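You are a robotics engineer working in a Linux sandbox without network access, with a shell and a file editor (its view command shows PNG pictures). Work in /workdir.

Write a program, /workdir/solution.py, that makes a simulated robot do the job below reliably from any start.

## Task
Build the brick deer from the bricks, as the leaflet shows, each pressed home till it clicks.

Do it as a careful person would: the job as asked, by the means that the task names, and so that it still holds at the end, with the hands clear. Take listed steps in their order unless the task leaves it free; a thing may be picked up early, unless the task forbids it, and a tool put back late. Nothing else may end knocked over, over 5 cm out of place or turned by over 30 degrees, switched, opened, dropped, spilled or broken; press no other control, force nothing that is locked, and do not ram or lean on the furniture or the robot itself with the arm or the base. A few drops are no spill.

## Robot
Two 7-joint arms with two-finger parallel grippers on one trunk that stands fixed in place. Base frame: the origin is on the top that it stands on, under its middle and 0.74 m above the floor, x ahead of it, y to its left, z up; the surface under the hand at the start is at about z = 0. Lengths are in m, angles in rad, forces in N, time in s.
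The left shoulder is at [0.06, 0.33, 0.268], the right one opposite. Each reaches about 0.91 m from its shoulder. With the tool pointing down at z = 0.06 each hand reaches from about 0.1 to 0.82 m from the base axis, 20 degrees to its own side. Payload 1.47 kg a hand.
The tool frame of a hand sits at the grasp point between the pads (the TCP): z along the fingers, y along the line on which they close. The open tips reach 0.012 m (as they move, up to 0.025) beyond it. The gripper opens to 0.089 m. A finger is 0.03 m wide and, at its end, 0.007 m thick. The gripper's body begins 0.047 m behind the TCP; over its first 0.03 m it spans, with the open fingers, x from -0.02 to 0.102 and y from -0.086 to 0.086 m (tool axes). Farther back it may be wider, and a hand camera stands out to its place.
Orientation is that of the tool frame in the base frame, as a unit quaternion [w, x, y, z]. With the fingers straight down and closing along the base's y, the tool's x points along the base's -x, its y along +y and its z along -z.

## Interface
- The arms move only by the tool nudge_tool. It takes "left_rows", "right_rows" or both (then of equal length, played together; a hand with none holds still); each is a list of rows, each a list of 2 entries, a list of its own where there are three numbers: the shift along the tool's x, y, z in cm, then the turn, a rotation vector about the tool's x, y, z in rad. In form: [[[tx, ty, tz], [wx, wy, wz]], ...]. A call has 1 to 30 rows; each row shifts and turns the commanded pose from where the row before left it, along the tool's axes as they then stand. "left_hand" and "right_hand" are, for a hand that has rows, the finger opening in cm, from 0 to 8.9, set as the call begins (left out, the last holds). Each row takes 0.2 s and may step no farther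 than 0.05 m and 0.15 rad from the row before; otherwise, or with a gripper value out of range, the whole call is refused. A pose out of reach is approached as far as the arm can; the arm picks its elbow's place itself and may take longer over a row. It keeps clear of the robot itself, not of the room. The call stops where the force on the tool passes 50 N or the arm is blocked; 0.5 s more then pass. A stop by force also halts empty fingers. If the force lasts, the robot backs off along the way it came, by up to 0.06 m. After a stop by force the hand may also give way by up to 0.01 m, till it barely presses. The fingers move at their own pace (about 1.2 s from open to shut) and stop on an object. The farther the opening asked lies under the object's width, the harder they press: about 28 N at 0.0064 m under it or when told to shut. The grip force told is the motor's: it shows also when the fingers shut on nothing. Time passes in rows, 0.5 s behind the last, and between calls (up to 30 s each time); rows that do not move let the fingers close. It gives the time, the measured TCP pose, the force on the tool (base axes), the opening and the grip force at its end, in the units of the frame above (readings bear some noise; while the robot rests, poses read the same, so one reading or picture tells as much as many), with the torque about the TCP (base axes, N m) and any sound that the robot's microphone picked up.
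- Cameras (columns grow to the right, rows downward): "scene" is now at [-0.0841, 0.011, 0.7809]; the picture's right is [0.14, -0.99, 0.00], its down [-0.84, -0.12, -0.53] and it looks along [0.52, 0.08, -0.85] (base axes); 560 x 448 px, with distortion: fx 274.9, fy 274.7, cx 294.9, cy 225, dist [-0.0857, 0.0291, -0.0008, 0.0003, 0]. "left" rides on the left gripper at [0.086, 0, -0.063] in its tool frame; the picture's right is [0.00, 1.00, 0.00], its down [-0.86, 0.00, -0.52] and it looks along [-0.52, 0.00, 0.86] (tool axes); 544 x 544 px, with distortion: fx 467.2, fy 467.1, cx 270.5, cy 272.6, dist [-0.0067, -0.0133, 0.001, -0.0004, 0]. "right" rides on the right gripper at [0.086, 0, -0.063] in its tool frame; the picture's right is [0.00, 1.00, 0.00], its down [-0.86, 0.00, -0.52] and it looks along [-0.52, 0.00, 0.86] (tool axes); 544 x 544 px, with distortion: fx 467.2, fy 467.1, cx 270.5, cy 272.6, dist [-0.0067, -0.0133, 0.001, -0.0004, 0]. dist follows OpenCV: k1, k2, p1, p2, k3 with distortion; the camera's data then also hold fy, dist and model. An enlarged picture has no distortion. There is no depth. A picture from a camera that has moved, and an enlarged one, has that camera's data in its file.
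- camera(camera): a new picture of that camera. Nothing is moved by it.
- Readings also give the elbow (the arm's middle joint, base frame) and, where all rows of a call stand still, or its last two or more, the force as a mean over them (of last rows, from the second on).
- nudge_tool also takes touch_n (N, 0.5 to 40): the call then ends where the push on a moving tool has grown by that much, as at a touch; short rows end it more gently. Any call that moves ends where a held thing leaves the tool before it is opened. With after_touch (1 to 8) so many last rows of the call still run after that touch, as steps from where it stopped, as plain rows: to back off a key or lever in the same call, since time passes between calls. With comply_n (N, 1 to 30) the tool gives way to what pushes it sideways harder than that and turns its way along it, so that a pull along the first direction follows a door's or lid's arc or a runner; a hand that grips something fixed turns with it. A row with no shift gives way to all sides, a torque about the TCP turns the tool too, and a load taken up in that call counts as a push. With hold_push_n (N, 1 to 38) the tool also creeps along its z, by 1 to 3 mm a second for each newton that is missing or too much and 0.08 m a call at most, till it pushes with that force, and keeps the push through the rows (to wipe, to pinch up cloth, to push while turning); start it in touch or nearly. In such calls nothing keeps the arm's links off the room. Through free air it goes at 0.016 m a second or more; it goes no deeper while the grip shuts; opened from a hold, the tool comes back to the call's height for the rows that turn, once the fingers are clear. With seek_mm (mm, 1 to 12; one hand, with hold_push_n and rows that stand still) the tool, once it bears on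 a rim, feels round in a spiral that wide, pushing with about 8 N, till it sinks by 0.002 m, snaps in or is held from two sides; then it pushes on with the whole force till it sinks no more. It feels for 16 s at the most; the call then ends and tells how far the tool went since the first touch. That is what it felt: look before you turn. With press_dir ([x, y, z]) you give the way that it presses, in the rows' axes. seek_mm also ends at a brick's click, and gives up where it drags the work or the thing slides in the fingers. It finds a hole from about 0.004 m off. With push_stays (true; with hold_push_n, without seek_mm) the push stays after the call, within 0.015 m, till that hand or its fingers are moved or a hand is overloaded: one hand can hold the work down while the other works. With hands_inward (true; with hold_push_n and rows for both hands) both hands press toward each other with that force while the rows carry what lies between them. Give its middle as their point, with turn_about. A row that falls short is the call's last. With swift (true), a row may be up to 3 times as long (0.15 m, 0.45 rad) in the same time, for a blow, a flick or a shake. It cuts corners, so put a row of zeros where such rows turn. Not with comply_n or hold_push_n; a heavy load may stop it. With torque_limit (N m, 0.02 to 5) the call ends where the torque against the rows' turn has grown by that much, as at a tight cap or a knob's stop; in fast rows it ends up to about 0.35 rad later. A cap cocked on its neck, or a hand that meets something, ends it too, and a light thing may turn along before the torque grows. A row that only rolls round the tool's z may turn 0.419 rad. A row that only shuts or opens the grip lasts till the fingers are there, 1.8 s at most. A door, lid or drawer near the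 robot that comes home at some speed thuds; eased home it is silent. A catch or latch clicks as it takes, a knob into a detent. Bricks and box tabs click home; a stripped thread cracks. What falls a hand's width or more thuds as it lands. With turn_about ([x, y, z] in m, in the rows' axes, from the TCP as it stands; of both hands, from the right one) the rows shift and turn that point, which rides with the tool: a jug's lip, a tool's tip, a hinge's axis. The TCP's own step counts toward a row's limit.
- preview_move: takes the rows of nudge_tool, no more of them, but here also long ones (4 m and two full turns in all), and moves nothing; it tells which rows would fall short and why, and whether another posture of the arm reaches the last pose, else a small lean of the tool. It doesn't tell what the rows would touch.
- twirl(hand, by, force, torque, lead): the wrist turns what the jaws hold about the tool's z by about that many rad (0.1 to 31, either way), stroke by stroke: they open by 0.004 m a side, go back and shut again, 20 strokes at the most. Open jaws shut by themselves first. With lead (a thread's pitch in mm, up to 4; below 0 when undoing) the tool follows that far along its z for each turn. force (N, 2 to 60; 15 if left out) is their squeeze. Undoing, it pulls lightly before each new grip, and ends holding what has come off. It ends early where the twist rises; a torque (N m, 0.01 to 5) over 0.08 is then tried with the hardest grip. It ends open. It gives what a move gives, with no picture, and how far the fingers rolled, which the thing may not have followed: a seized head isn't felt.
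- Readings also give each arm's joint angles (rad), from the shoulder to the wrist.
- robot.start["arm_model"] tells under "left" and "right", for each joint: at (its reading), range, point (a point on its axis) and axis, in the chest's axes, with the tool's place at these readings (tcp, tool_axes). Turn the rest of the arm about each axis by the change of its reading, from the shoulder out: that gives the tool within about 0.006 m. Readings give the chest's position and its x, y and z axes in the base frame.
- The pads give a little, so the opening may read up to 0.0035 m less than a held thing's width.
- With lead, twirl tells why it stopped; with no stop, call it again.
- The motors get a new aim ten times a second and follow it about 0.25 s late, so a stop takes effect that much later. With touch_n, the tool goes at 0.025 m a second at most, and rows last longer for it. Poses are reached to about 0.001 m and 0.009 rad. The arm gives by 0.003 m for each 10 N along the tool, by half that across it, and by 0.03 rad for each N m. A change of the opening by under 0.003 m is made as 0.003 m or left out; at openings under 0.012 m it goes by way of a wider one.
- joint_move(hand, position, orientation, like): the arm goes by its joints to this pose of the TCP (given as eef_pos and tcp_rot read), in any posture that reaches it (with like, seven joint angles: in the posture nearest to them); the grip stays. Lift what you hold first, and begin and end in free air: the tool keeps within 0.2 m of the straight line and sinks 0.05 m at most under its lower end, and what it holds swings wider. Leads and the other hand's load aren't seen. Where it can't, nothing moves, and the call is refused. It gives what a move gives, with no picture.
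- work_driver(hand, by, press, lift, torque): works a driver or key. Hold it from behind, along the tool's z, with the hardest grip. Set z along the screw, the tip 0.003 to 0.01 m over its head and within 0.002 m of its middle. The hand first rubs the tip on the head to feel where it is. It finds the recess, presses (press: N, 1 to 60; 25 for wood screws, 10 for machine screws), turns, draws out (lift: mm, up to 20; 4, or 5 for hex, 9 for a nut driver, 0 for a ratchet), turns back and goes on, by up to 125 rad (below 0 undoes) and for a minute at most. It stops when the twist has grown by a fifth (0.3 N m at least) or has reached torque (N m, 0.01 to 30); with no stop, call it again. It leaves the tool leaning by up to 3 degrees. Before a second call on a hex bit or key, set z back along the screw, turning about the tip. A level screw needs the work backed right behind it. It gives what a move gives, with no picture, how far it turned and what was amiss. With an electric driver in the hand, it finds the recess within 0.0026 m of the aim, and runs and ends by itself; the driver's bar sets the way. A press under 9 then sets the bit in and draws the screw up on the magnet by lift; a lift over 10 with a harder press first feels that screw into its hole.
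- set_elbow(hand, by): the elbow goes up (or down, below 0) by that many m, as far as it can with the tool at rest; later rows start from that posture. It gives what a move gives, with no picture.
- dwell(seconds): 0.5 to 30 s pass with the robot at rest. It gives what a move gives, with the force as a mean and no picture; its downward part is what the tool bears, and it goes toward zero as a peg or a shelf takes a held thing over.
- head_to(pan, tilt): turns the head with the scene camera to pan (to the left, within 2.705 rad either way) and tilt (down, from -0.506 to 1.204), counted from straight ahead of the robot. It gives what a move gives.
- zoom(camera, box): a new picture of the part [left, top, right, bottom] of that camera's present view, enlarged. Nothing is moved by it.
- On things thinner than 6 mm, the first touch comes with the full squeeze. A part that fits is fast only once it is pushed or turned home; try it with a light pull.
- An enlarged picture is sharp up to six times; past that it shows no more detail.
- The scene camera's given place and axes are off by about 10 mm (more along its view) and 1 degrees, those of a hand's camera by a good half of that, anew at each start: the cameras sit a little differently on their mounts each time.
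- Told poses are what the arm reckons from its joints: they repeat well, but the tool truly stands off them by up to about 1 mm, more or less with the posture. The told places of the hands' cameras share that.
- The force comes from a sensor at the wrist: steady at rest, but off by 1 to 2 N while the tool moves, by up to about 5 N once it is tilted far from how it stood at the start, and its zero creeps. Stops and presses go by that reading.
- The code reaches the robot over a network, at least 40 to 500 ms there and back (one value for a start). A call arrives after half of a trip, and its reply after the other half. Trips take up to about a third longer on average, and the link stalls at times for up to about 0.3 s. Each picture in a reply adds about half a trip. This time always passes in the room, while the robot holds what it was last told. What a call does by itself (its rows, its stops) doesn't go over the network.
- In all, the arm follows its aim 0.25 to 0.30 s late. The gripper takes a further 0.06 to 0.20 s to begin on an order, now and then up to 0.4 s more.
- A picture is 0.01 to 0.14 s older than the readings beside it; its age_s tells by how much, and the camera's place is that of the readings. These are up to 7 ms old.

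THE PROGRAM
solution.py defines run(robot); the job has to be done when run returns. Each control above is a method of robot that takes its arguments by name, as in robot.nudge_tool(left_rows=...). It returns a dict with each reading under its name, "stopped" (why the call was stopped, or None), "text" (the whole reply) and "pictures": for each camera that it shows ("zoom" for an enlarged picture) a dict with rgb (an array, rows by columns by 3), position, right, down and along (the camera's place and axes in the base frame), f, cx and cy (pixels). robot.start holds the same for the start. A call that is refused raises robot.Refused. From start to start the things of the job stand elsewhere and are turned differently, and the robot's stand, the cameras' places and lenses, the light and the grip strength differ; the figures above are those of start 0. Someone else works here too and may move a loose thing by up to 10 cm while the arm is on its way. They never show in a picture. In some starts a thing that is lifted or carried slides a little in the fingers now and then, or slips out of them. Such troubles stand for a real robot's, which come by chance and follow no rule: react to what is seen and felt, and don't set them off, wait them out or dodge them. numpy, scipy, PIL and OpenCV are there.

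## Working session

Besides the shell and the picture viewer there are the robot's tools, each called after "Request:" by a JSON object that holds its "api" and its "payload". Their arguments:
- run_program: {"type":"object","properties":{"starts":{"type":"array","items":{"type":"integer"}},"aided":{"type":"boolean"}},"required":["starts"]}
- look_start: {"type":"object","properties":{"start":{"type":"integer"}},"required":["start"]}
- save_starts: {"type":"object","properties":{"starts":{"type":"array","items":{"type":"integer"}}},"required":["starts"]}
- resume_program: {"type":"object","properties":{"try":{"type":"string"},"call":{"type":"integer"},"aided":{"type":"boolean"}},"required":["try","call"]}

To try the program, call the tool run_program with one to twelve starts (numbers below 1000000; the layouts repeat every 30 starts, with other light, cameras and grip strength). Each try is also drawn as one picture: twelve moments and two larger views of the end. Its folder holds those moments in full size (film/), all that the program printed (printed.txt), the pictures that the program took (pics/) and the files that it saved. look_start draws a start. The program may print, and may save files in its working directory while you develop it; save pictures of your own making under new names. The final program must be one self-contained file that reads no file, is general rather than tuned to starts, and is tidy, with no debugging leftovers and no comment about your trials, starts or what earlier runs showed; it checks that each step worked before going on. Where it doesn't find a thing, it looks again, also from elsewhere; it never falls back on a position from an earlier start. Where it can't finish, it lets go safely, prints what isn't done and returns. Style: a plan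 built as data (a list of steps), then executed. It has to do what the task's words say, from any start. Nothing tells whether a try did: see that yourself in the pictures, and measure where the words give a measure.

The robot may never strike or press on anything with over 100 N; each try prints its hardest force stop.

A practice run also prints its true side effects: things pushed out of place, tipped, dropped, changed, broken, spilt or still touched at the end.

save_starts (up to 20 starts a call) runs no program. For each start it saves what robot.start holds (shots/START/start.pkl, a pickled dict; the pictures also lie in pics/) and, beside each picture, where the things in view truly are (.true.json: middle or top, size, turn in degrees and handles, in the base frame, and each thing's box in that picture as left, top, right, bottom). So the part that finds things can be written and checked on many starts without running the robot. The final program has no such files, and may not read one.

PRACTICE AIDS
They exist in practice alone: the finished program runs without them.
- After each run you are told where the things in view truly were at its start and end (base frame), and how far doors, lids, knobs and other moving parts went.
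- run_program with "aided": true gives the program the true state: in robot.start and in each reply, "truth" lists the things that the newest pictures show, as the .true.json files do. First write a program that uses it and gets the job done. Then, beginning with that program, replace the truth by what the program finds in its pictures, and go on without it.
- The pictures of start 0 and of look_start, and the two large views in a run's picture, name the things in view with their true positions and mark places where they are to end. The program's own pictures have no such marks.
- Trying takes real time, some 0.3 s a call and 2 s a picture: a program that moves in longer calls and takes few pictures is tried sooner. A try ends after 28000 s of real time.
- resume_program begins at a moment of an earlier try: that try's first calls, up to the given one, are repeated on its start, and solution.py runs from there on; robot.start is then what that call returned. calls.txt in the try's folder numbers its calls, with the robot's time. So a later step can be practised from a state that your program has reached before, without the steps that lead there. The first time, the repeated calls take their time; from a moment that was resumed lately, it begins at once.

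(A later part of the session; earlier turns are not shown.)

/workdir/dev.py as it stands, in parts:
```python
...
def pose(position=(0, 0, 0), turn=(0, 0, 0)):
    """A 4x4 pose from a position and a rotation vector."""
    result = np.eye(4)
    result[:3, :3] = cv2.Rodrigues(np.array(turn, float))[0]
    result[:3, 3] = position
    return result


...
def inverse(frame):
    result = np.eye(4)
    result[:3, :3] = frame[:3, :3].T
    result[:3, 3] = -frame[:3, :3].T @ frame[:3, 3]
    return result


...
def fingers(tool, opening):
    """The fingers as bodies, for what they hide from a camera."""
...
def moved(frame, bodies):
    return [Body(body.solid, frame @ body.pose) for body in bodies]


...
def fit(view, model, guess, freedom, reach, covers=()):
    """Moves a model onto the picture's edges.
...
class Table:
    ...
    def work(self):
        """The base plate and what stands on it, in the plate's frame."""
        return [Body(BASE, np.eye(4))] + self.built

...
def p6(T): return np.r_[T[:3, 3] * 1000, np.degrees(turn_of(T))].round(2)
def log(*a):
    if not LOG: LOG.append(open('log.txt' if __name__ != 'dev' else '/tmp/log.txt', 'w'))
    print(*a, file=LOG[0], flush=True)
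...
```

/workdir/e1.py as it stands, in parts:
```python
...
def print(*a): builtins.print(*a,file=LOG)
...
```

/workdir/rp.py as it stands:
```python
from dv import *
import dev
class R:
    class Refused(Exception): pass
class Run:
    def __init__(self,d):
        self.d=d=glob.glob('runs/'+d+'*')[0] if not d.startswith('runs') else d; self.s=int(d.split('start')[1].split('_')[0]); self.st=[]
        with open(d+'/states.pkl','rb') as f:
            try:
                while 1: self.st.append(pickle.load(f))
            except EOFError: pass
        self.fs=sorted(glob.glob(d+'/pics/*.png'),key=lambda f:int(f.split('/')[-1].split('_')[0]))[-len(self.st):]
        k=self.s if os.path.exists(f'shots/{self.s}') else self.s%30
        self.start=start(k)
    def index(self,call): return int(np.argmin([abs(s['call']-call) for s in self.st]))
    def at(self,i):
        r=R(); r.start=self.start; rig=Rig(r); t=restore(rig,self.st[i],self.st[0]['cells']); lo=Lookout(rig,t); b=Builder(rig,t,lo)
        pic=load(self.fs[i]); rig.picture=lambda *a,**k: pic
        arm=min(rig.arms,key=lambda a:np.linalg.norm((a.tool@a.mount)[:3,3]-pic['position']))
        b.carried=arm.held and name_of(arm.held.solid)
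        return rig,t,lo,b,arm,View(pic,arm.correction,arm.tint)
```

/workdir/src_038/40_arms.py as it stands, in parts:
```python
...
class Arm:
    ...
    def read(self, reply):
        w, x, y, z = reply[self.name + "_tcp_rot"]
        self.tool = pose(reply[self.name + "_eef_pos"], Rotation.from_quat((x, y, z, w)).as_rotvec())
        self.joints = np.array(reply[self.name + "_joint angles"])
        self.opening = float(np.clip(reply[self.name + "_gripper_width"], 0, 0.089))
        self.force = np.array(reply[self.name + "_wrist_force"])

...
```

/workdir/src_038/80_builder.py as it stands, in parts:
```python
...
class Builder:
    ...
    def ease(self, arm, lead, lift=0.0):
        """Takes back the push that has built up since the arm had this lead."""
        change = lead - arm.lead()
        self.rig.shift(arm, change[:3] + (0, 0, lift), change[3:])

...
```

```bash
cd /workdir && cat > t49.py <<'P'
from rp import *
import dev, sys
r=Run(sys.argv[1]); ims=[]
for i,s in enumerate(r.st):
    if s['call']<int(sys.argv[2]): continue
    rig,t,lo,b,arm,view=r.at(i)
    if len(t.built)<7 or np.linalg.norm(arm.tool[:2,3]-t.base[:2,3])>0.12 or arm.tool[2,3]>0.35: continue
    covers=fingers(arm.tool,arm.opening)+(moved(arm.tool,[arm.held]) if arm.held else [])
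    out=[]
    for group in (t.work()[:6],t.built[6:]):
        mid=pose(np.mean([g.pose[:3,3] for g in group],0)); rest=[x for x in t.work() if not any(x is g for g in group)]
        f=fit(view,moved(inverse(mid),group),t.base@mid,(0.002,0.002,0.002,0.03,0.03,0.03),0.003,covers+moved(t.base,rest))
        out+=[p6(inverse(t.base@mid)@f.pose),round(f.support,2),len(f.agrees)]
    print(s['call'],len(t.built),arm.name,r.fs[i][-9:-4],*out)
P
python3 t49.py runs/038_start153 360
```

```text
370 7 left _left [-0.22 -0.52  0.1   0.06 -0.18 -0.25] 0.7 729 [-0.39 -0.65  0.29  0.14 -0.25 -0.16] 0.86 177
381 7 left _zoom [ 0.16 -0.14 -0.22  0.01 -0.1  -0.04] 0.73 573 [ 0.08 -0.4   0.53  0.33  0.06  0.02] 0.95 177
382 7 left _left [ 0.14 -0.13  0.15  0.01 -0.01 -0.01] 0.69 1069 [ 0.06 -0.36  0.79  0.41 -0.03 -0.01] 0.93 177
384 7 left _zoom [ 0.07 -0.11 -0.01 -0.02 -0.09 -0.06] 0.74 728 [ 0.07 -0.48  0.75 -0.22 -0.04 -0.09] 0.92 54
390 7 left _zoom [-0.49  0.03 -0.11 -0.05 -0.09 -0.21] 0.77 699 [-0.47 -0.38  0.65  0.08 -0.15 -0.2 ] 0.96 54
406 8 left _left [ 0.82 -0.82  0.53  0.01 -0.03  0.15] 0.69 1059 [ 0.71 -0.46  0.28  0.27  0.13  0.11] 0.82 225
420 8 right _zoom [-0.63 -0.75 -0.19 -0.02 -0.22  0.37] 0.79 565 [-0.72 -0.58 -0.03 -0.14 -0.25  0.36] 0.91 220
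421 8 right right [-0.89 -0.47 -0.1  -0.01 -0.11  0.36] 0.75 899 [-1.   -0.46 -0.26 -0.31 -0.15  0.53] 0.9 211
423 8 right _zoom [ 0.16  0.   -0.02  0.01 -0.12 -0.05] 0.81 641 [ 0.14  0.12  0.48  0.12 -0.26  0.  ] 0.9 108
429 8 right _zoom [-0.15  0.17 -0.3   0.05 -0.16 -0.  ] 0.81 599 [-0.17  0.28  0.21  0.13 -0.2   0.08] 0.92 102
446 9 right right [ 0.47  0.86  0.03 -0.01 -0.07  0.07] 0.74 983 [ 0.38  0.74 -0.19 -0.    0.01  0.16] 0.81 339
459 9 left _zoom [ 1.44 -0.24 -0.01 -0.16 -0.03 -0.39] 0.76 570 [ 1.47 -0.33  0.32  0.03  0.06 -0.29] 0.84 235
460 9 left _left [ 1.65 -0.2   0.13 -0.18  0.03 -0.38] 0.69 828 [ 1.67 -0.24  0.2   0.13 -0.14 -0.27] 0.82 235
462 9 left _zoom [-0.42 -0.04  0.08 -0.21  0.18 -0.1 ] 0.81 541 [-0.6   0.01  0.02 -0.   -0.    0.11] 0.74 145
469 9 left _zoom [ 0.57 -0.06 -0.01 -0.15  0.   -0.22] 0.8 592 [ 0.46 -0.08  0.03 -0.05  0.07 -0.07] 0.79 133
486 10 left _left [-0.65 -0.09  0.72 -0.16 -0.06 -0.01] 0.72 601 [-1.08  0.12  0.46  0.01  0.17  0.02] 0.79 403
492 10 right right [-0.47  0.26  0.59  0.02 -0.1   0.38] 0.78 809 [-0.9  -0.38  0.18  0.4   0.07  0.05] 0.99 34
494 10 right _zoom [-0.64  0.01 -0.06 -0.37  0.18  0.24] 0.85 66 [0. 0. 0. 0. 0. 0.] 0.0 0
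501 10 right _zoom [-0.42  0.28  0.32  0.03 -0.11  0.33] 0.7 343 [-0.43  0.51  0.18 -0.02 -0.14  0.41] 0.74 553
502 10 right right [-0.4   0.32  0.01 -0.03 -0.16  0.39] 0.71 713 [-0.62  0.4   0.37 -0.12 -0.12  0.42] 0.72 552
504 10 right _zoom [ 0.04  0.28 -0.16  0.02 -0.07 -0.09] 0.75 435 [ 0.29  0.33 -0.38 -0.01 -0.02  0.06] 0.74 375
509 10 right _zoom [-0.13 -0.09  0.05  0.03 -0.01 -0.19] 0.76 537 [ 0.04 -0.15 -0.02 -0.03 -0.   -0.05] 0.74 379
526 11 right right [-0.02  0.1   0.25  0.01 -0.17  0.04] 0.68 726 [-0.12 -0.02  0.26  0.11 -0.11 -0.01] 0.74 584
556 11 left _zoom [ 2.4   0.09  0.1  -0.07 -0.2  -0.24] 0.73 882 [ 2.1  -0.42 -0.28 -0.07 -0.07 -0.15] 0.81 425
557 11 left _left [ 2.35  0.16  0.09 -0.05 -0.21 -0.26] 0.66 991 [ 2.05 -0.37 -0.31 -0.07  0.02 -0.17] 0.82 417
559 11 left _zoom [-0.17  0.1  -0.23  0.05 -0.28 -0.09] 0.74 782 [-0.49  0.17  0.51  0.3  -0.04 -0.2 ] 0.8 150
564 11 left _zoom [ 0.48  0.02 -0.87  0.09 -0.28  0.04] 0.73 570 [ 0.13  0.36  0.23  0.22 -0.08 -0.27] 0.72 158
579 12 left _left [ 0.16 -0.56  0.06 -0.1  -0.22 -0.04] 0.64 864 [-0.1  -0.3  -0.05 -0.54 -0.15  0.07] 0.83 485
594 12 right _zoom [-2.12 -1.01 -0.16  0.03 -0.01  0.2 ] 0.74 361 [-2.33 -0.33 -0.66 -0.64 -0.13  0.35] 0.86 578
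595 12 right right [-1.82 -0.8   0.32 -0.3  -0.1   0.22] 0.77 683 [-2.19 -0.38 -0.53 -0.79 -0.1   0.44] 0.83 578
597 12 right _zoom [ 0.34 -0.99  0.64 -0.11 -0.   -0.03] 0.8 560 [ 0.15 -0.48  0.55 -0.51  0.01  0.05] 0.77 408
602 12 right _zoom [ 0.4  -0.85  0.3  -0.15 -0.02  0.16] 0.79 562 [ 0.25 -0.24  0.19 -0.49  0.01  0.18] 0.76 387
611 12 right _zoom [-0.37 -0.71 -0.7  -0.08  0.29 -0.08] 0.76 322 [-0.44 -0.29 -0.61 -0.45  0.12  0.02] 0.77 377
618 12 right _zoom [-0.91 -0.48 -0.71 -0.13  0.1  -0.1 ] 0.75 316 [-1.01 -0.15 -0.56 -0.33  0.01 -0.03] 0.75 381
631 13 right right [ 0.28 -1.   -0.41  0.08  0.1  -0.15] 0.75 341 [ 0.34 -0.89 -0.48 -0.21  0.08  0.06] 0.85 591
646 13 left _zoom [ 1.41  0.43 -0.   -0.09  0.41 -0.29] 0.63 130 [ 1.31  0.05  0.45 -0.08  0.11 -0.33] 0.85 388
647 13 left _left [ 1.33  0.26  0.66 -0.15  0.17 -0.46] 0.7 767 [ 1.32  0.13  0.53 -0.09  0.04 -0.34] 0.8 521
649 13 left _zoom [-0.24 -0.35  0.11 -0.16  0.04 -0.16] 0.6 215 [-0.13 -0.13 -0.15  0.03  0.11 -0.04] 0.86 469
657 13 left _zoom [ 0.15 -0.01  0.11 -0.07  0.03 -0.13] 0.65 320 [ 0.26  0.21 -0.06  0.08  0.14  0.01] 0.85 444
676 14 left _left [ 1.65 -1.38  0.4  -0.26 -0.12 -0.32] 0.62 886 [ 1.43 -0.82  0.6  -0.34 -0.15 -0.18] 0.81 665
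692 14 left _left [-0.07 -2.23 -0.27 -0.36 -0.1  -0.08] 0.59 542 [-0.21 -0.77  0.27 -1.24 -0.1   0.02] 0.8 659
```

```bash
cd /workdir && for f in runs/0{28,29,30,35,37,38}_*/log.txt; do n=$(awk '/STEP firming the tail/{p=1} p' $f | grep -c "press"); if [ $n -gt 0 ]; then echo "== $f"; awk '/STEP firming the tail/{p=1} p' $f | grep -v "travel\|survey" | cut -c1-110; fi; done | head -150; echo; grep -c "pop" runs/0{28,29,30,35,37,38}_*/log.txt | grep -v ":0"; grep -h "ease.*False" -B8 runs/0{28,29,35,37,38}_*/log.txt | grep -c "ease.*False"
```

```text
== runs/028_start64/log.txt
STEP firming the tail call 641
  seat [ 0.11 -0.43  0.23  0.27] 0.72
   press [-0.3  0.1  2.7] [0. 0. 0. 0. 0. 0.] 20
   press [0.5 1.4 5.1] [ 0.12  0.19 -0.    0.16 -0.01 -0.08] 20
   press [2.1 0.5 7.1] [ 0.15  0.49  0.1   0.18  0.32 -0.  ] 20
   press [2.  0.5 8.6] [ 0.16  0.59  0.1   0.34  0.31 -0.  ] 20
   press [ 0.1  0.7 11.9] [ 0.15  0.49  0.2   0.02  0.49 -0.08] 20
   press [ 1.3  0.8 12.6] [ 0.15  0.49  0.2   0.1   0.4  -0.  ] 20
   press [ 1.5  0.4 15.5] [ 0.06  0.6   0.3   0.27  0.55 -0.  ] 20
   press [ 1.8  1.  17.6] [ 0.15  0.49  0.3  -0.05  0.57 -0.49] 20
   press [ 1.9  1.1 17.6] [ 0.15  0.49  0.3  -0.05  0.57 -0.49] 20
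   press [ 1.   0.7 19.6] [ 0.15  0.49  0.4  -0.05  0.57 -0.49] 20
STEP firming the left antler's top call 663
  seat [-0.21  0.08  0.02 -0.48] 0.71
   press [-0.4 -0.3  2.3] [0. 0. 0. 0. 0. 0.] 25
   press [0.4 0.8 4.3] [-0.03 -0.3   0.2   0.23 -0.25 -0.  ] 25
   press [1.3 0.3 6.7] [-0.01 -0.1   0.3   0.25  0.07  0.  ] 25
   press [1.2 0.8 8.7] [ 0.44  0.36  0.4   0.15 -0.33 -0.08] 25
   press [ 1.3  0.7 11.2] [ 0.43  0.26  0.4   0.15 -0.17 -0.08] 25
   press [ 2.   0.5 13.6] [ 0.31  0.07  0.5   0.01  0.16 -0.08] 25
   press [ 2.6  1.3 15.8] [ 0.33  0.27  0.5   0.16 -0.01 -0.08] 25
   press [ 1.7  0.6 18.7] [ 0.52  0.15  0.6   0.16 -0.01 -0.08] 25
   press [ 3.2  1.6 20.8] [ 0.59 -0.16  0.7  -0.16  0.01 -0.08] 25
   press [ 2.8  1.6 22.3] [ 0.58 -0.26  0.7  -0.16  0.01 -0.08] 25
   press [ 3.   1.3 23.4] [ 0.6  -0.06  0.8  -0.08  0.09 -0.08] 25
   press [ 2.9  0.7 24.8] [ 0.61  0.04  0.8  -0.08  0.09 -0.08] 25
STEP taking the hands away call 687
== runs/028_start75/log.txt
STEP firming the tail call 761
  seat [ 0.2  -2.89  0.52 -0.01] 0.73
   press [-1.  -0.7  2.5] [0. 0. 0. 0. 0. 0.] 20
   press [0.7 0.8 5.3] [ 0.2   0.73  0.1  -0.21 -0.36 -0.1 ] 20
   press [0.7 0.7 5.1] [ 0.2   0.73  0.1  -0.21 -0.36 -0.1 ] 20
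   press [ 0.3 -1.   7.6] [ 0.11  0.94  0.1  -0.05 -0.15 -0.1 ] 20
   press [ 0.3 -1.   7.7] [ 0.11  0.94  0.1  -0.05 -0.15 -0.1 ] 20
   press [ 0.4 -0.9  7.6] [ 0.11  0.94  0.1  -0.05 -0.15 -0.1 ] 20
   press [-0.2 -1.2 10.3] [ 0.11  0.94  0.1  -0.05 -0.15 -0.1 ] 20
   press [-1.2  2.3 11.1] [ 0.27  0.81  0.2  -0.42 -0.45  0.15] 20
   press [ 1.5  0.9 12.6] [ 0.2   0.73  0.2  -0.72 -0.35 -0.1 ] 20
   press [ 0.7  1.4 15.3] [ 0.2   0.73  0.2  -0.72 -0.35 -0.1 ] 20
   press [ 0.7  1.2 15.4] [ 0.2   0.73  0.2  -0.72 -0.35 -0.1 ] 20
   press [ 0.4 -1.  17.4] [ 0.13  0.8   0.2  -0.57 -0.14 -0.1 ] 20
   press [ 0.6 -1.  17.4] [ 0.34  0.75  0.2  -0.88 -0.55  0.26] 20
   press [ 0.7 -0.8 17.4] [ 0.34  0.75  0.3  -0.88 -0.55  0.26] 20
   press [-2.  -1.  20.9] [ 0.28  0.67  0.3  -1.03 -0.5   0.26] 20
STEP firming the left antler's top call 790
  seat [0.74 2.09 0.16 0.03] 0.77
   press [ 0.9 -0.9  1.9] [0. 0. 0. 0. 0. 0.] 25
   press [ 1.2 -0.2  4.1] [ 0.25 -0.32  0.1  -0.26  0.   -0.  ] 25
   press [ 1.9 -0.1  5.1] [ 0.53  0.35  0.1  -0.1  -0.05  0.  ] 25
   press [ 1.8 -1.6  6.5] [ 0.38  0.97  0.4   0.05 -0.1   0.  ] 25
   press [1.5 0.3 8.8] [ 0.46  0.91  0.4   0.2  -0.16  0.  ] 25
   press [ 0.5 -2.3 10.5] [ 0.39  0.33  0.4  -0.21 -0.1  -0.  ] 25
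   press [ 2.  -1.  11.5] [ 0.39  0.33  0.6  -0.16 -0.2   0.  ] 25
   press [ 1.5 -1.2 13.3] [ 0.36 -0.02  0.9  -0.05 -0.15  0.  ] 25
   press [ 2.4 -1.8 14.5] [ 0.25  0.32  0.8  -0.2   0.16 -0.  ] 25
   press [ 2.4 -2.5 16. ] [ 0.26  0.18  0.9  -0.1  -0.05  0.  ] 25
   press [ 2.3 -2.2 16. ] [ 0.26  0.18  0.9  -0.1  -0.05  0.  ] 25
   press [ 3.7 -0.8 17.7] [ 0.34  0.12  0.9  -0.1  -0.05  0.  ] 25
   press [ 2.6 -3.1 19.3] [0.31 0.4  0.9  0.   0.   0.  ] 25
   press [ 2.9 -1.4 20.7] [ 0.21 -0.54  1.1  -0.56  0.11 -0.  ] 25
   press [ 3.8 -4.1 20.7] [ 0.2   0.1   1.   -0.2   0.16 -0.  ] 25
   press [ 4.  -2.3 22.1] [ 0.31 -0.24  1.1  -0.31  0.11 -0.  ] 25
   press [ 4.  -2.2 22.1] [ 0.31 -0.24  1.1  -0.31  0.11 -0.  ] 25
   press [ 3.9 -2.4 22.2] [ 0.31 -0.24  1.1  -0.31  0.11 -0.  ] 25
   press [ 3.4 -4.4 22.4] [ 0.22 -0.04  1.1  -0.2   0.16 -0.  ] 25
   press [ 3.3 -2.1 24.2] [ 0.25 -0.32  1.2  -0.41  0.06 -0.  ] 25
STEP taking the hands away call 822
== runs/028_start79/log.txt
STEP firming the tail call 923
  seat [-0.23 -0.68  0.5   0.06] 0.68
   press [-0.2  0.8  4.3] [0. 0. 0. 0. 0. 0.] 20
   press [ 1.6 -0.3  5.4] [-0.19  0.5  -0.1   0.02  0.26 -0.  ] 20
   press [1.4 1.5 5.7] [ 0.09  0.49 -0.   -0.06  0.47  0.  ] 20
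   press [0.3 2.2 8. ] [ 0.16  0.42 -0.   -0.06  0.47  0.  ] 20
   press [ 2.7 -0.2  8.9] [ 0.52  0.47  0.1   0.03  0.87 -0.  ] 20
   press [ 1.4 -0.6 11.4] [ 0.52  0.47  0.1   0.03  0.87 -0.  ] 20
   press [ 3.4  0.6 10.3] [ 0.66  0.47  0.2   0.01  0.62 -0.11] 20
   press [ 2.   0.8 13.1] [ 0.66  0.47  0.2   0.01  0.62 -0.11] 20
   press [ 1.4 -0.2 15.3] [ 0.65  0.32  0.2  -0.44  0.81 -0.11] 20
   press [ 1.4 -0.2 15.2] [ 0.65  0.32  0.2  -0.44  0.81 -0.11] 20
   press [ 1.9  1.  16.8] [ 0.73  0.39  0.3  -0.4   0.71 -0.11] 20
   press [ 1.4 -2.7 19.2] [ 0.73  0.39  0.3  -0.23  0.9  -0.11] 20
STEP firming the left antler's top call 948
  seat [-1.3   0.53 -0.49 -0.23] 0.73
   press [0.8 0.3 1.8] [0. 0. 0. 0. 0. 0.] 25
   press [0.4 0.3 4.4] [-0.5  -0.19  0.   -0.04  0.11  0.  ] 25
   press [1.7 0.5 5.2] [-1.07 -0.16  0.    0.32  0.12  0.  ] 25
   press [-0.6  0.   8. ] [-0.99  0.04  0.1   0.26 -0.02 -0.  ] 25
   press [ 1.8  1.5 10.3] [-0.79 -0.32  0.1   0.19 -0.17  0.51] 25
   press [ 1.   1.2 12.3] [-0.79 -0.18  0.2   0.19 -0.17  0.51] 25
   press [ 0.  -1.8 14.8] [-0.72 -0.39  0.2   0.08 -0.21  0.51] 25
   press [ 1.8 -1.1 15.5] [-0.79 -0.32  0.2   0.19 -0.17  0.51] 25
   press [ 2.3  1.5 16.6] [-0.85 -0.1   0.3   0.34 -0.24  0.51] 25
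   press [ 1.8 -1.  18.7] [-0.71  0.03  0.4   0.38 -0.35  0.51] 25
   press [ 0.6 -1.5 20.8] [-0.7   0.17  0.4   0.49 -0.3   0.51] 25
   press [ 1.7 -1.  22. ] [-0.71  0.03  0.4   0.46 -0.56  0.51] 25
   press [ 3.1 -0.1 23. ] [-0.78 -0.04  0.5   0.42 -0.45  0.51] 25
   press [ 3.1  0.3 22.9] [-0.78 -0.04  0.5   0.42 -0.45  0.51] 25
   press [-0.1 -1.9 26. ] [-0.63  0.1   0.6   0.57 -0.52  0.51] 25
STEP taking the hands away call 975
== runs/028_start83/log.txt
STEP firming the tail call 659
  seat [-0.26 -0.98  0.34  0.09] 0.72
   press [-0.5  0.   3.2] [0. 0. 0. 0. 0. 0.] 20
   press [ 1.3 -0.5  4.4] [ 0.28  0.15 -0.   -0.25  0.21 -0.11] 20
   press [ 1.1 -2.1  5.8] [ 0.27  0.24 -0.   -0.02  0.23 -0.  ] 20
   press [ 0.4 -0.9  8.3] [ 0.48  0.18  0.4  -0.02  0.23 -0.  ] 20
   press [ 0.4 -2.8  7.5] [ 0.43  0.47  0.4   0.1   0.24 -0.  ] 20
   press [ 2.7 -1.8  9.1] [ 0.52  0.59  0.4   0.11  0.01 -0.11] 20
   press [-0.4 -2.2 10.2] [ 0.45  0.38  0.4  -0.37  0.32  0.  ] 20
   press [ 1.7 -0.5 12.3] [ 0.55  0.39  0.5  -0.36  0.2  -0.11] 20
   press [ 1.3 -1.8 13.6] [ 0.53  0.49  0.5  -0.24  0.1  -0.11] 20
   press [ 1.3 -1.9 13.5] [ 0.53  0.49  0.5  -0.24  0.1  -0.11] 20
   press [ 0.5 -0.8 16.3] [ 0.53  0.49  0.6  -0.24  0.1  -0.11] 20
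   press [ 0.1 -2.9 15.7] [ 0.24  0.44  0.5  -0.41  0.77 -0.  ] 20
   press [-0.8 -2.2 18.2] [ 0.24  0.44  0.6  -0.41  0.77 -0.  ] 20
   press [ 2.  -1.6 17.8] [ 0.34  0.46  0.6  -0.4   0.66 -0.  ] 20
   press [ 2.1 -1.5 17.6] [ 0.34  0.46  0.6  -0.4   0.66 -0.  ] 20
   press [ 1.4 -0.6 20.4] [ 0.34  0.46  0.6  -0.4   0.66 -0.  ] 20
STEP firming the left antler's top call 688
  seat [-0.13  0.83 -0.5  -0.62] 0.77
   press [ 0.2 -0.2  2.3] [0. 0. 0. 0. 0. 0.] 25
   press [ 0.9 -0.6  4.4] [-0.54 -0.48  0.4  -0.11 -0.01  0.  ] 25
   press [ 1.4 -1.1  6.4] [-0.64 -0.5   0.4  -0.24  0.1   0.  ] 25
   press [ 0.9 -0.6  6.2] [-0.54 -0.48  0.4   0.01 -0.11 -0.11] 25
   press [1.5 0.3 7.8] [-0.96 -0.34  0.5   0.    0.   -0.11] 25
   press [-0.6 -1.2  9.9] [-0.85 -0.43  0.5   0.02 -0.23 -0.  ] 25
   press [ 1.1 -0.7 11.2] [-0.96 -0.34  0.6  -0.11 -0.01  0.  ] 25
   press [ 0.6 -1.9 12.7] [-0.75 -0.41  0.6   0.14 -0.33 -0.  ] 25
   press [-0.7 -1.4 14.8] [-0.78 -0.22  0.7   0.14 -0.33 -0.  ] 25
   press [ 1.3 -1.9 16.3] [-0.85 -0.43  0.7   0.02 -0.34 -0.  ] 25
   press [ 0.8 -2.2 17.7] [-0.76 -0.31  0.7   0.02 -0.34 -0.  ] 25
   press [-0.5 -1.8 20.2] [-0.71 -0.    0.8   0.15 -0.45 -0.  ] 25
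   press [ 1.2 -2.2 21.2] [-0.68 -0.2   0.8   0.15 -0.45 -0.  ] 25
   press [ 0.3 -0.6 23.4] [-0.81 -0.02  0.9   0.27 -0.56 -0.  ] 25
   press [ 0.3 -2.3 23.3] [-0.69 -0.1   0.8   0.29 -0.78 -0.  ] 25
   press [-0.6 -2.2 25.4] [-0.61  0.01  0.9   0.29 -0.78 -0.  ] 25
STEP taking the hands away call 715
== runs/029_start112/log.txt
STEP firming the tail call 647
  seat [ 0.2  -0.38  1.15 -0.21] 0.62
   press [ 0.3 -0.9  4.1] [0. 0. 0. 0. 0. 0.] 20
   press [-0.6 -0.4  6.3] [ 0.02 -0.14  0.    0.    0.    0.  ] 20
   press [1.9 0.1 8.6] [-0.2  -0.1   0.1   0.18 -0.18 -0.11] 20
   press [ 2.6 -1.6  7.8] [-0.42 -0.06  0.1   0.    0.   -0.11] 20
   press [ 2.  -1.4  9.8] [-0.42 -0.06  0.1   0.    0.   -0.11] 20
   press [ 1.4 -0.8 12.3] [-0.28 -0.04  0.2   0.22 -0.43  0.  ] 20
   press [ 2.9 -1.3 13. ] [-0.36  0.02  0.2   0.29 -0.22  0.  ] 20

runs/028_start64/log.txt:1
runs/028_start75/log.txt:1
runs/028_start79/log.txt:1
runs/028_start83/log.txt:1
runs/029_start112/log.txt:1
runs/030_start25/log.txt:2
runs/030_start29/log.txt:1
runs/030_start3/log.txt:1
runs/030_start5/log.txt:1
runs/030_start7/log.txt:1
runs/035_start120/log.txt:1
runs/035_start126/log.txt:1
runs/037_start132/log.txt:1
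runs/037_start135/log.txt:1
runs/037_start152/log.txt:1
runs/037_start158/log.txt:1
runs/038_start142/log.txt:1
13
```

```bash
cd /workdir && python3 - <<'P'
import glob,re,collections
C=collections.defaultdict(list)
for f in sorted(glob.glob('runs/0[23][58798]_*/log.txt')):
    if int(f[5:8])<28: continue
    step=None; last=[]
    for l in open(f):
        if l.startswith('STEP'): step=l[5:].split(' call')[0]; last=[]
        if l.startswith('   press'):
            m=re.findall(r'\[(.*?)\]',l); last.append([float(x) for x in m[0].split()])
        if l.startswith('   ease') and last:
            C[step].append((max(x[2] for x in last), l.strip().endswith('True'), f[5:17], max((x[0]**2+x[1]**2)**.5 for x in last))); last=[]
import numpy as np
for k,v in C.items():
    a=np.array([x[0] for x in v]); print(k,len(v),np.percentile(a,[0,25,50,75,100]).round(1),'side',np.percentile([x[3] for x in v],[50,100]).round(1),'noclick',[(x[2],x[0]) for x in v if not x[1]])
P
```

```text
hind hoof 60 [ 9.5 10.7 11.2 12.8 20.2] side [2.7 3.6] noclick []
front hoof 59 [ 9.1 10.6 11.3 12.  20.8] side [2.8 3.6] noclick []
hind leg 59 [ 9.1 10.4 11.3 12.3 19.4] side [2.8 4.1] noclick []
front leg 59 [ 9.1 10.5 11.1 12.2 20.3] side [2.7 3.6] noclick []
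body 59 [16.9 19.4 20.4 22.  24.5] side [3.6 4.8] noclick [('028_start69/', 19.4)]
tail 59 [ 7.4  9.2  9.7 11.2 18.1] side [2.5 3.5] noclick []
chest 58 [ 8.6  9.5  9.9 10.5 20.5] side [2.7 4.2] noclick []
neck 57 [ 8.5  9.6 10.6 12.1 19.7] side [2.7 3.5] noclick []
head 57 [ 9.2 10.3 11.  12.7 20.7] side [2.9 3.5] noclick []
brow 57 [10.7 11.6 12.2 15.5 19.8] side [3.  3.9] noclick []
right antler's stem 57 [ 4.5  5.3  5.8  6.6 11.2] side [1.8 2.5] noclick [('029_start92/', 10.5), ('037_start132', 10.9)]
left antler's stem 58 [ 4.1  5.5  6.2  7.8 12.3] side [1.9 3.8] noclick [('028_start79/', 11.7), ('028_start79/', 9.6), ('029_start112', 11.9), ('035_start126', 10.6), ('037_start137', 10.8), ('037_start139', 9.3)]
right antler's top 57 [ 4.4  5.1  5.5  6.7 10.9] side [1.8 2.7] noclick []
left antler's top 57 [ 4.1  5.3  6.2  7.  10.9] side [1.7 2.4] noclick [('028_start75/', 9.9), ('037_start132', 10.5), ('037_start137', 9.5), ('038_start153', 9.2)]
```

```bash
cd /workdir && python3 - <<'P'
import glob,re
for f in sorted(glob.glob('runs/0[23][58798]_*/log.txt')):
    if int(f[5:8])<28: continue
    L=open(f).read().split('\n')
    if not any('pop' in l for l in L): continue
    step=None; out=[]; on=False; prev=''
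    for i,l in enumerate(L):
        if l.startswith('STEP'): step=l[5:].split(' call')[0]
        if 'HEARD' in l and 'heard' in l:
            h=l.split("['")[1][7:-2]
            if 'pop' in h: on=True; out.append(f"POP[{step}|{h}|{L[i-1].strip()[:26]}|{L[i+1].strip()[:26]}]")
            elif on: out.append(step[:5]+step[-4:]+':'+h)
    print(f[5:17],*out)
P
```

```text
028_start64/ POP[left antler's stem|click, pop|press [0.8 0.6 4.6] [-0.54|press [-0.3  0.4  6.4] [-0] left stem:click right top:click left  top:click
028_start75/ POP[chest|click, pop|press [1.1 0.4 8.4] [-0.92|press [-0.9 -2.2 10.5] [-0] chesthest:click neckneck:click headhead:click browbrow:click rightstem:click left stem:click right top:click left  top:click
028_start79/ POP[left antler's stem|pop|press [0.4 0.4 1.6] [0. 0.|press [-0.1 -0.1  0.6] [-1] left stem:click right top:click right top:click left  top:click
028_start83/ POP[right antler's stem|pop|press [0.4 0.8 4.9] [ 0.94|ease [0.  0.  0.7] 0.05 Tr] left stem:click right top:click right top:click left  top:click
029_start112 POP[left antler's stem|pop|press [0.7 0.7 5.7] [-0.99|press [0.7 0.6 7.3] [-0.99] left stem:click right top:click left  top:click firmi top:click
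035_start120 POP[right antler's stem|click, pop|press [ 0.4 -0.9  8.1] [-1|press [-0.7 -0.8 11.1] [-1] rightstem:click left stem:click right top:click left  top:click
035_start126 POP[left antler's stem|pop, click|press [0.  0.1 2.4] [0. 0.|press [1.2 0.8 3.8] [ 0.42] right top:click right top:click left  top:click
037_start132 POP[left antler's top|pop|at [ 0.28 -0.34  0.25] -0.|touch 3.25 [ 0.4  -0.25] [] left  top:click left  top:click
037_start135 POP[left antler's stem|click, pop|press [ 0.4 -1.1  4.5] [-1|press [-0.1  1.8  6.9] [-1] left stem:click right top:click left  top:click
037_start152 POP[right antler's stem|pop|press [ 0.2 -0.2  2.8] [0.|press [ 1.3 -0.4  3.8] [-0] rightstem:click left stem:click left stem:click right top:click left  top:click
037_start158 POP[tail|click, pop, click|press [-1.2 -0.7 13.1] [-1|press [-1.  0. 16.] [-1.12] chesthest:click neckneck:click headhead:click browbrow:click rightstem:click left stem:click right top:click left  top:click
038_start142 POP[hind hoof|click, pop, click|press [ 2.  -0.1 10.7] [-1|press [ 1.2 -0.4 12.4] [-0] fronthoof:click hind  leg:click front leg:click bodybody:click tailtail:click chesthest:click neckneck:click headhead:click browbrow:click rightstem:click left stem:click right top:click left  top:click
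```

```bash
cd /workdir && awk '/STEP right antler.s top/{p=1} p' runs/038_start145/log.txt | grep -v "^  at\|press\|held\|seat \|touch\|settle" | cut -c1-150; cat devlog.py; cat t33.py
```

```text
STEP right antler's top call 613
 take beige 1x4 plate left [474.37 389.41  -0.15   0.01  -0.    10.02] (0, 0, -1) to None lean -0.0 0.016 0.0
  travel left 1 0.36 [0.05 0.05]
  survey left 1 0 known 2 green 0.0
  moved by [ 0.04  0.18 -0.02] from survey [-0.04 -0.04  0.14]
  gripped 0.0155 [-0.55 -0.54 -0.21  0.15 -0.45 -0.16] [-0.2  0.4  0.7]
  travel left 1 0.03 [0.05 0.05]
  survey left 0 1 known 1 green 0.0
   HEARD 643 nudge_tool None ['heard: click']
   ease [-0.1  1.   1. ] -0.25 True
  survey left 0 1 known 1 green 0.0
  confirm 173 0.94
STEP left antler's top call 648
SETBACK no hand can reach a beige 1x4 plate
STEP left antler's top call 648
  travel left 1 0.1 [0.0311 0.0312]
  survey left 1 0 known 1 green 0.0
SETBACK no hand can reach a beige 1x4 plate
STEP left antler's top call 650
  travel left 1 0.02 [0.05 0.05]
  travel right 1 0.01 [0.05 0.05]
  survey right 0 1 known 0 green 0.0
  travel right 1 0.02 [0.05 0.05]
  travel left 1 0.03 [0.0497 0.0498]
  survey left 1 0 known 1 green 0.0
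SETBACK no hand can reach a beige 1x4 plate
STEP left antler's top call 659
  travel left 1 0.09 [0.05 0.05]
  survey left 1 1 known 1 green 0.0
SETBACK no hand can reach a beige 1x4 plate
STEP left antler's top call 661
  travel left 1 0.07 [0.0235 0.0226]
  survey left 1 0 known 1 green 0.0
SETBACK no hand can reach a beige 1x4 plate
STEP left antler's top call 663
  travel left 1 0.15 [0.0299 0.0301]
  survey left 1 0 known 1 green 0.0
 take beige 1x4 plate right [132.98 -77.71  -0.09  -0.01  -0.01  42.58] (0, 0, -1) to (0, 0, -1) lean -0.25 0.016 6.05
  travel left 1 0.02 [0.05 0.05]
  travel right 1 0.02 [0.0282 0.0298]
  survey right 1 0 known 1 green 0.0
  moved by [-0.09 -0.12  0.01] from survey [ 2.77 -1.95  0.27]
  gripped 0.0155 [ 0.69  0.32 -0.05  0.32  0.01  0.03] [ 0.  -0.3 -0.8]
 lay [421.66  36.78   0.    -0.     0.   -90.  ] (0, 0, -1) -0.25
  travel right 2 0.03 [0.05 0.05]
  survey right 0 0 known 0 green 0.0
   HEARD 683 nudge_tool stopped in row 14 (right hand): the force on the tool changed by as much as was asked; the commanded pose now lies on the row'
  laid [ 0.22  1.14 -1.5   0.03  0.01  0.24] [ 0.5 -0.1 -0.5]
STEP left antler's top call 686
 take beige 1x4 plate right [421.66  36.78   0.    -0.     0.   -90.  ] (0, 0, -1) to None lean -0.0 0.064 0.07
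  travel right 1 0.01 [0.026  0.0262]
  survey right 1 0 known 1 green 0.0
  moved by [-0.22  0.12  0.04] from survey [-3.88  3.83 -0.06]
  gripped 0.0637 [ 0.09 -0.15 -0.23  0.   -0.   -0.28] [ 0.4 -0.1 -0.3]
  travel right 1 0.0 [0.05 0.05]
  survey right 0 0 known 0 green 0.0
   HEARD 715 nudge_tool None ['heard: click']
   ease [ 0.1 -0.4  0.4] 0.05 True
  survey right 0 0 known 0 green 0.0
  confirm 197 0.8
STEP firming the tail call 720
STEP firming the left antler's top call 720
STEP taking the hands away call 720
  travel right 1 0.01 [0.05 0.05]
import time, os
np.set_printoptions(precision=4, suppress=True, linewidth=200)
LOG = []
PICS = [3]
def p6(T): return np.r_[T[:3, 3] * 1000, np.degrees(turn_of(T))].round(2)
def log(*a):
    if not LOG: LOG.append(open('log.txt' if __name__ != 'dev' else '/tmp/log.txt', 'w'))
    print(*a, file=LOG[0], flush=True)
import pickle
SOLIDS = {k: v.solid for k, v in KINDS.items()}
def name_of(solid): return [k for k, v in SOLIDS.items() if v is solid][0]
def dump(rig):
    t = getattr(rig, 'table', None)
    if t is None or not LOG or __name__ == 'dev': return
    rig.shots = getattr(rig, 'shots', 0) + 1
    st = dict(call=rig.calls, arms=[{k: getattr(a, k) for k in 'tool joints opening force correction tint mount'.split()} for a in rig.arms],
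              held=[a.held and (name_of(a.held.solid), a.held.pose) for a in rig.arms], built=len(t.built), fallen=set(t.fallen), loose=[tuple(b) for b in t.loose],
              table={k: getattr(t, k) for k in 'leaflet wall cups base'.split()}, cells=np.float32(t.cells) if rig.shots == 1 else None, interest=np.float16(t.interest))
    with open('states.pkl', 'ab') as f: pickle.dump(st, f)
def restore(rig, st, cells):
    t = Table(rig, st['table']['leaflet'], st['table']['wall'], st['table']['cups']); t.__dict__.update(st['table'])
    t.fallen = set(st.get('fallen', ()))
    t.cells, t.interest, t.patience = np.float64(cells), np.float64(st['interest']) + 1e-6, np.ones(len(cells))
    t.built = [Body(KINDS[s.kind].solid, seat_of(s)) for s in PLAN[:st['built']]]; t.loose = [Loose(*b) for b in st['loose']]
    for a, d, h in zip(rig.arms, st['arms'], st['held']):
        a.__dict__.update(d); a.held = h and Body(SOLIDS[h[0]], h[1])
    return t
from t6 import *
from multiprocessing import Pool
def job(s):
    rig,t,pl=world(s); t.base=t.base@flat(0,0,np.pi*(s//2%2)); line=''; t0=time.time(); n=len(t.loose); t.interest[:]=0.03
    for st in PLAN:
        if not t.known(st.kind): line+='?'
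        for i in range(4*bool(t.known(st.kind))):
            try: tk=pl.choose(st)
            except Setback as e: line+='X'; break
            t.forget(tk.brick)
            if tk.grip.face is None: line+=tk.arm.name[0]; break
            held=Body(KINDS[tk.brick.kind].solid,inverse(tk.grip.tool)); L=pl.layings(tk.arm,tk.brick.kind,held,tk.grip.face)
            way,b=pl.helpful(L) or L[0]; t.loose.append(b); line+=f'({laying_lean(tk.approach.goal,BOTTOM)[0]:.1f}{"" if tk.brick.kind==st.kind else "!"})'
        t.built.append(Body(KINDS[st.kind].solid,seat_of(st)))
    ok=[any(approaches(t.space(a,f.opening),[t.base@downward(np.add((f.x*PITCH,f.y*PITCH,f.level*PLATE),(0,0,STUD_HEIGHT+finger_reach(f.opening)+.006)),y) for y in VIEW_YAWS[::4 if f.opening else 2]])[k] for a in rig.arms for k in range(2 if f.opening else 4)) for f in FIRMINGS]
    return f'{s} {n} {line} {ok} {time.time()-t0:.0f}'
if __name__=='__main__':
    for l in Pool(2).imap(job,range(30)): print(l,flush=True)
```

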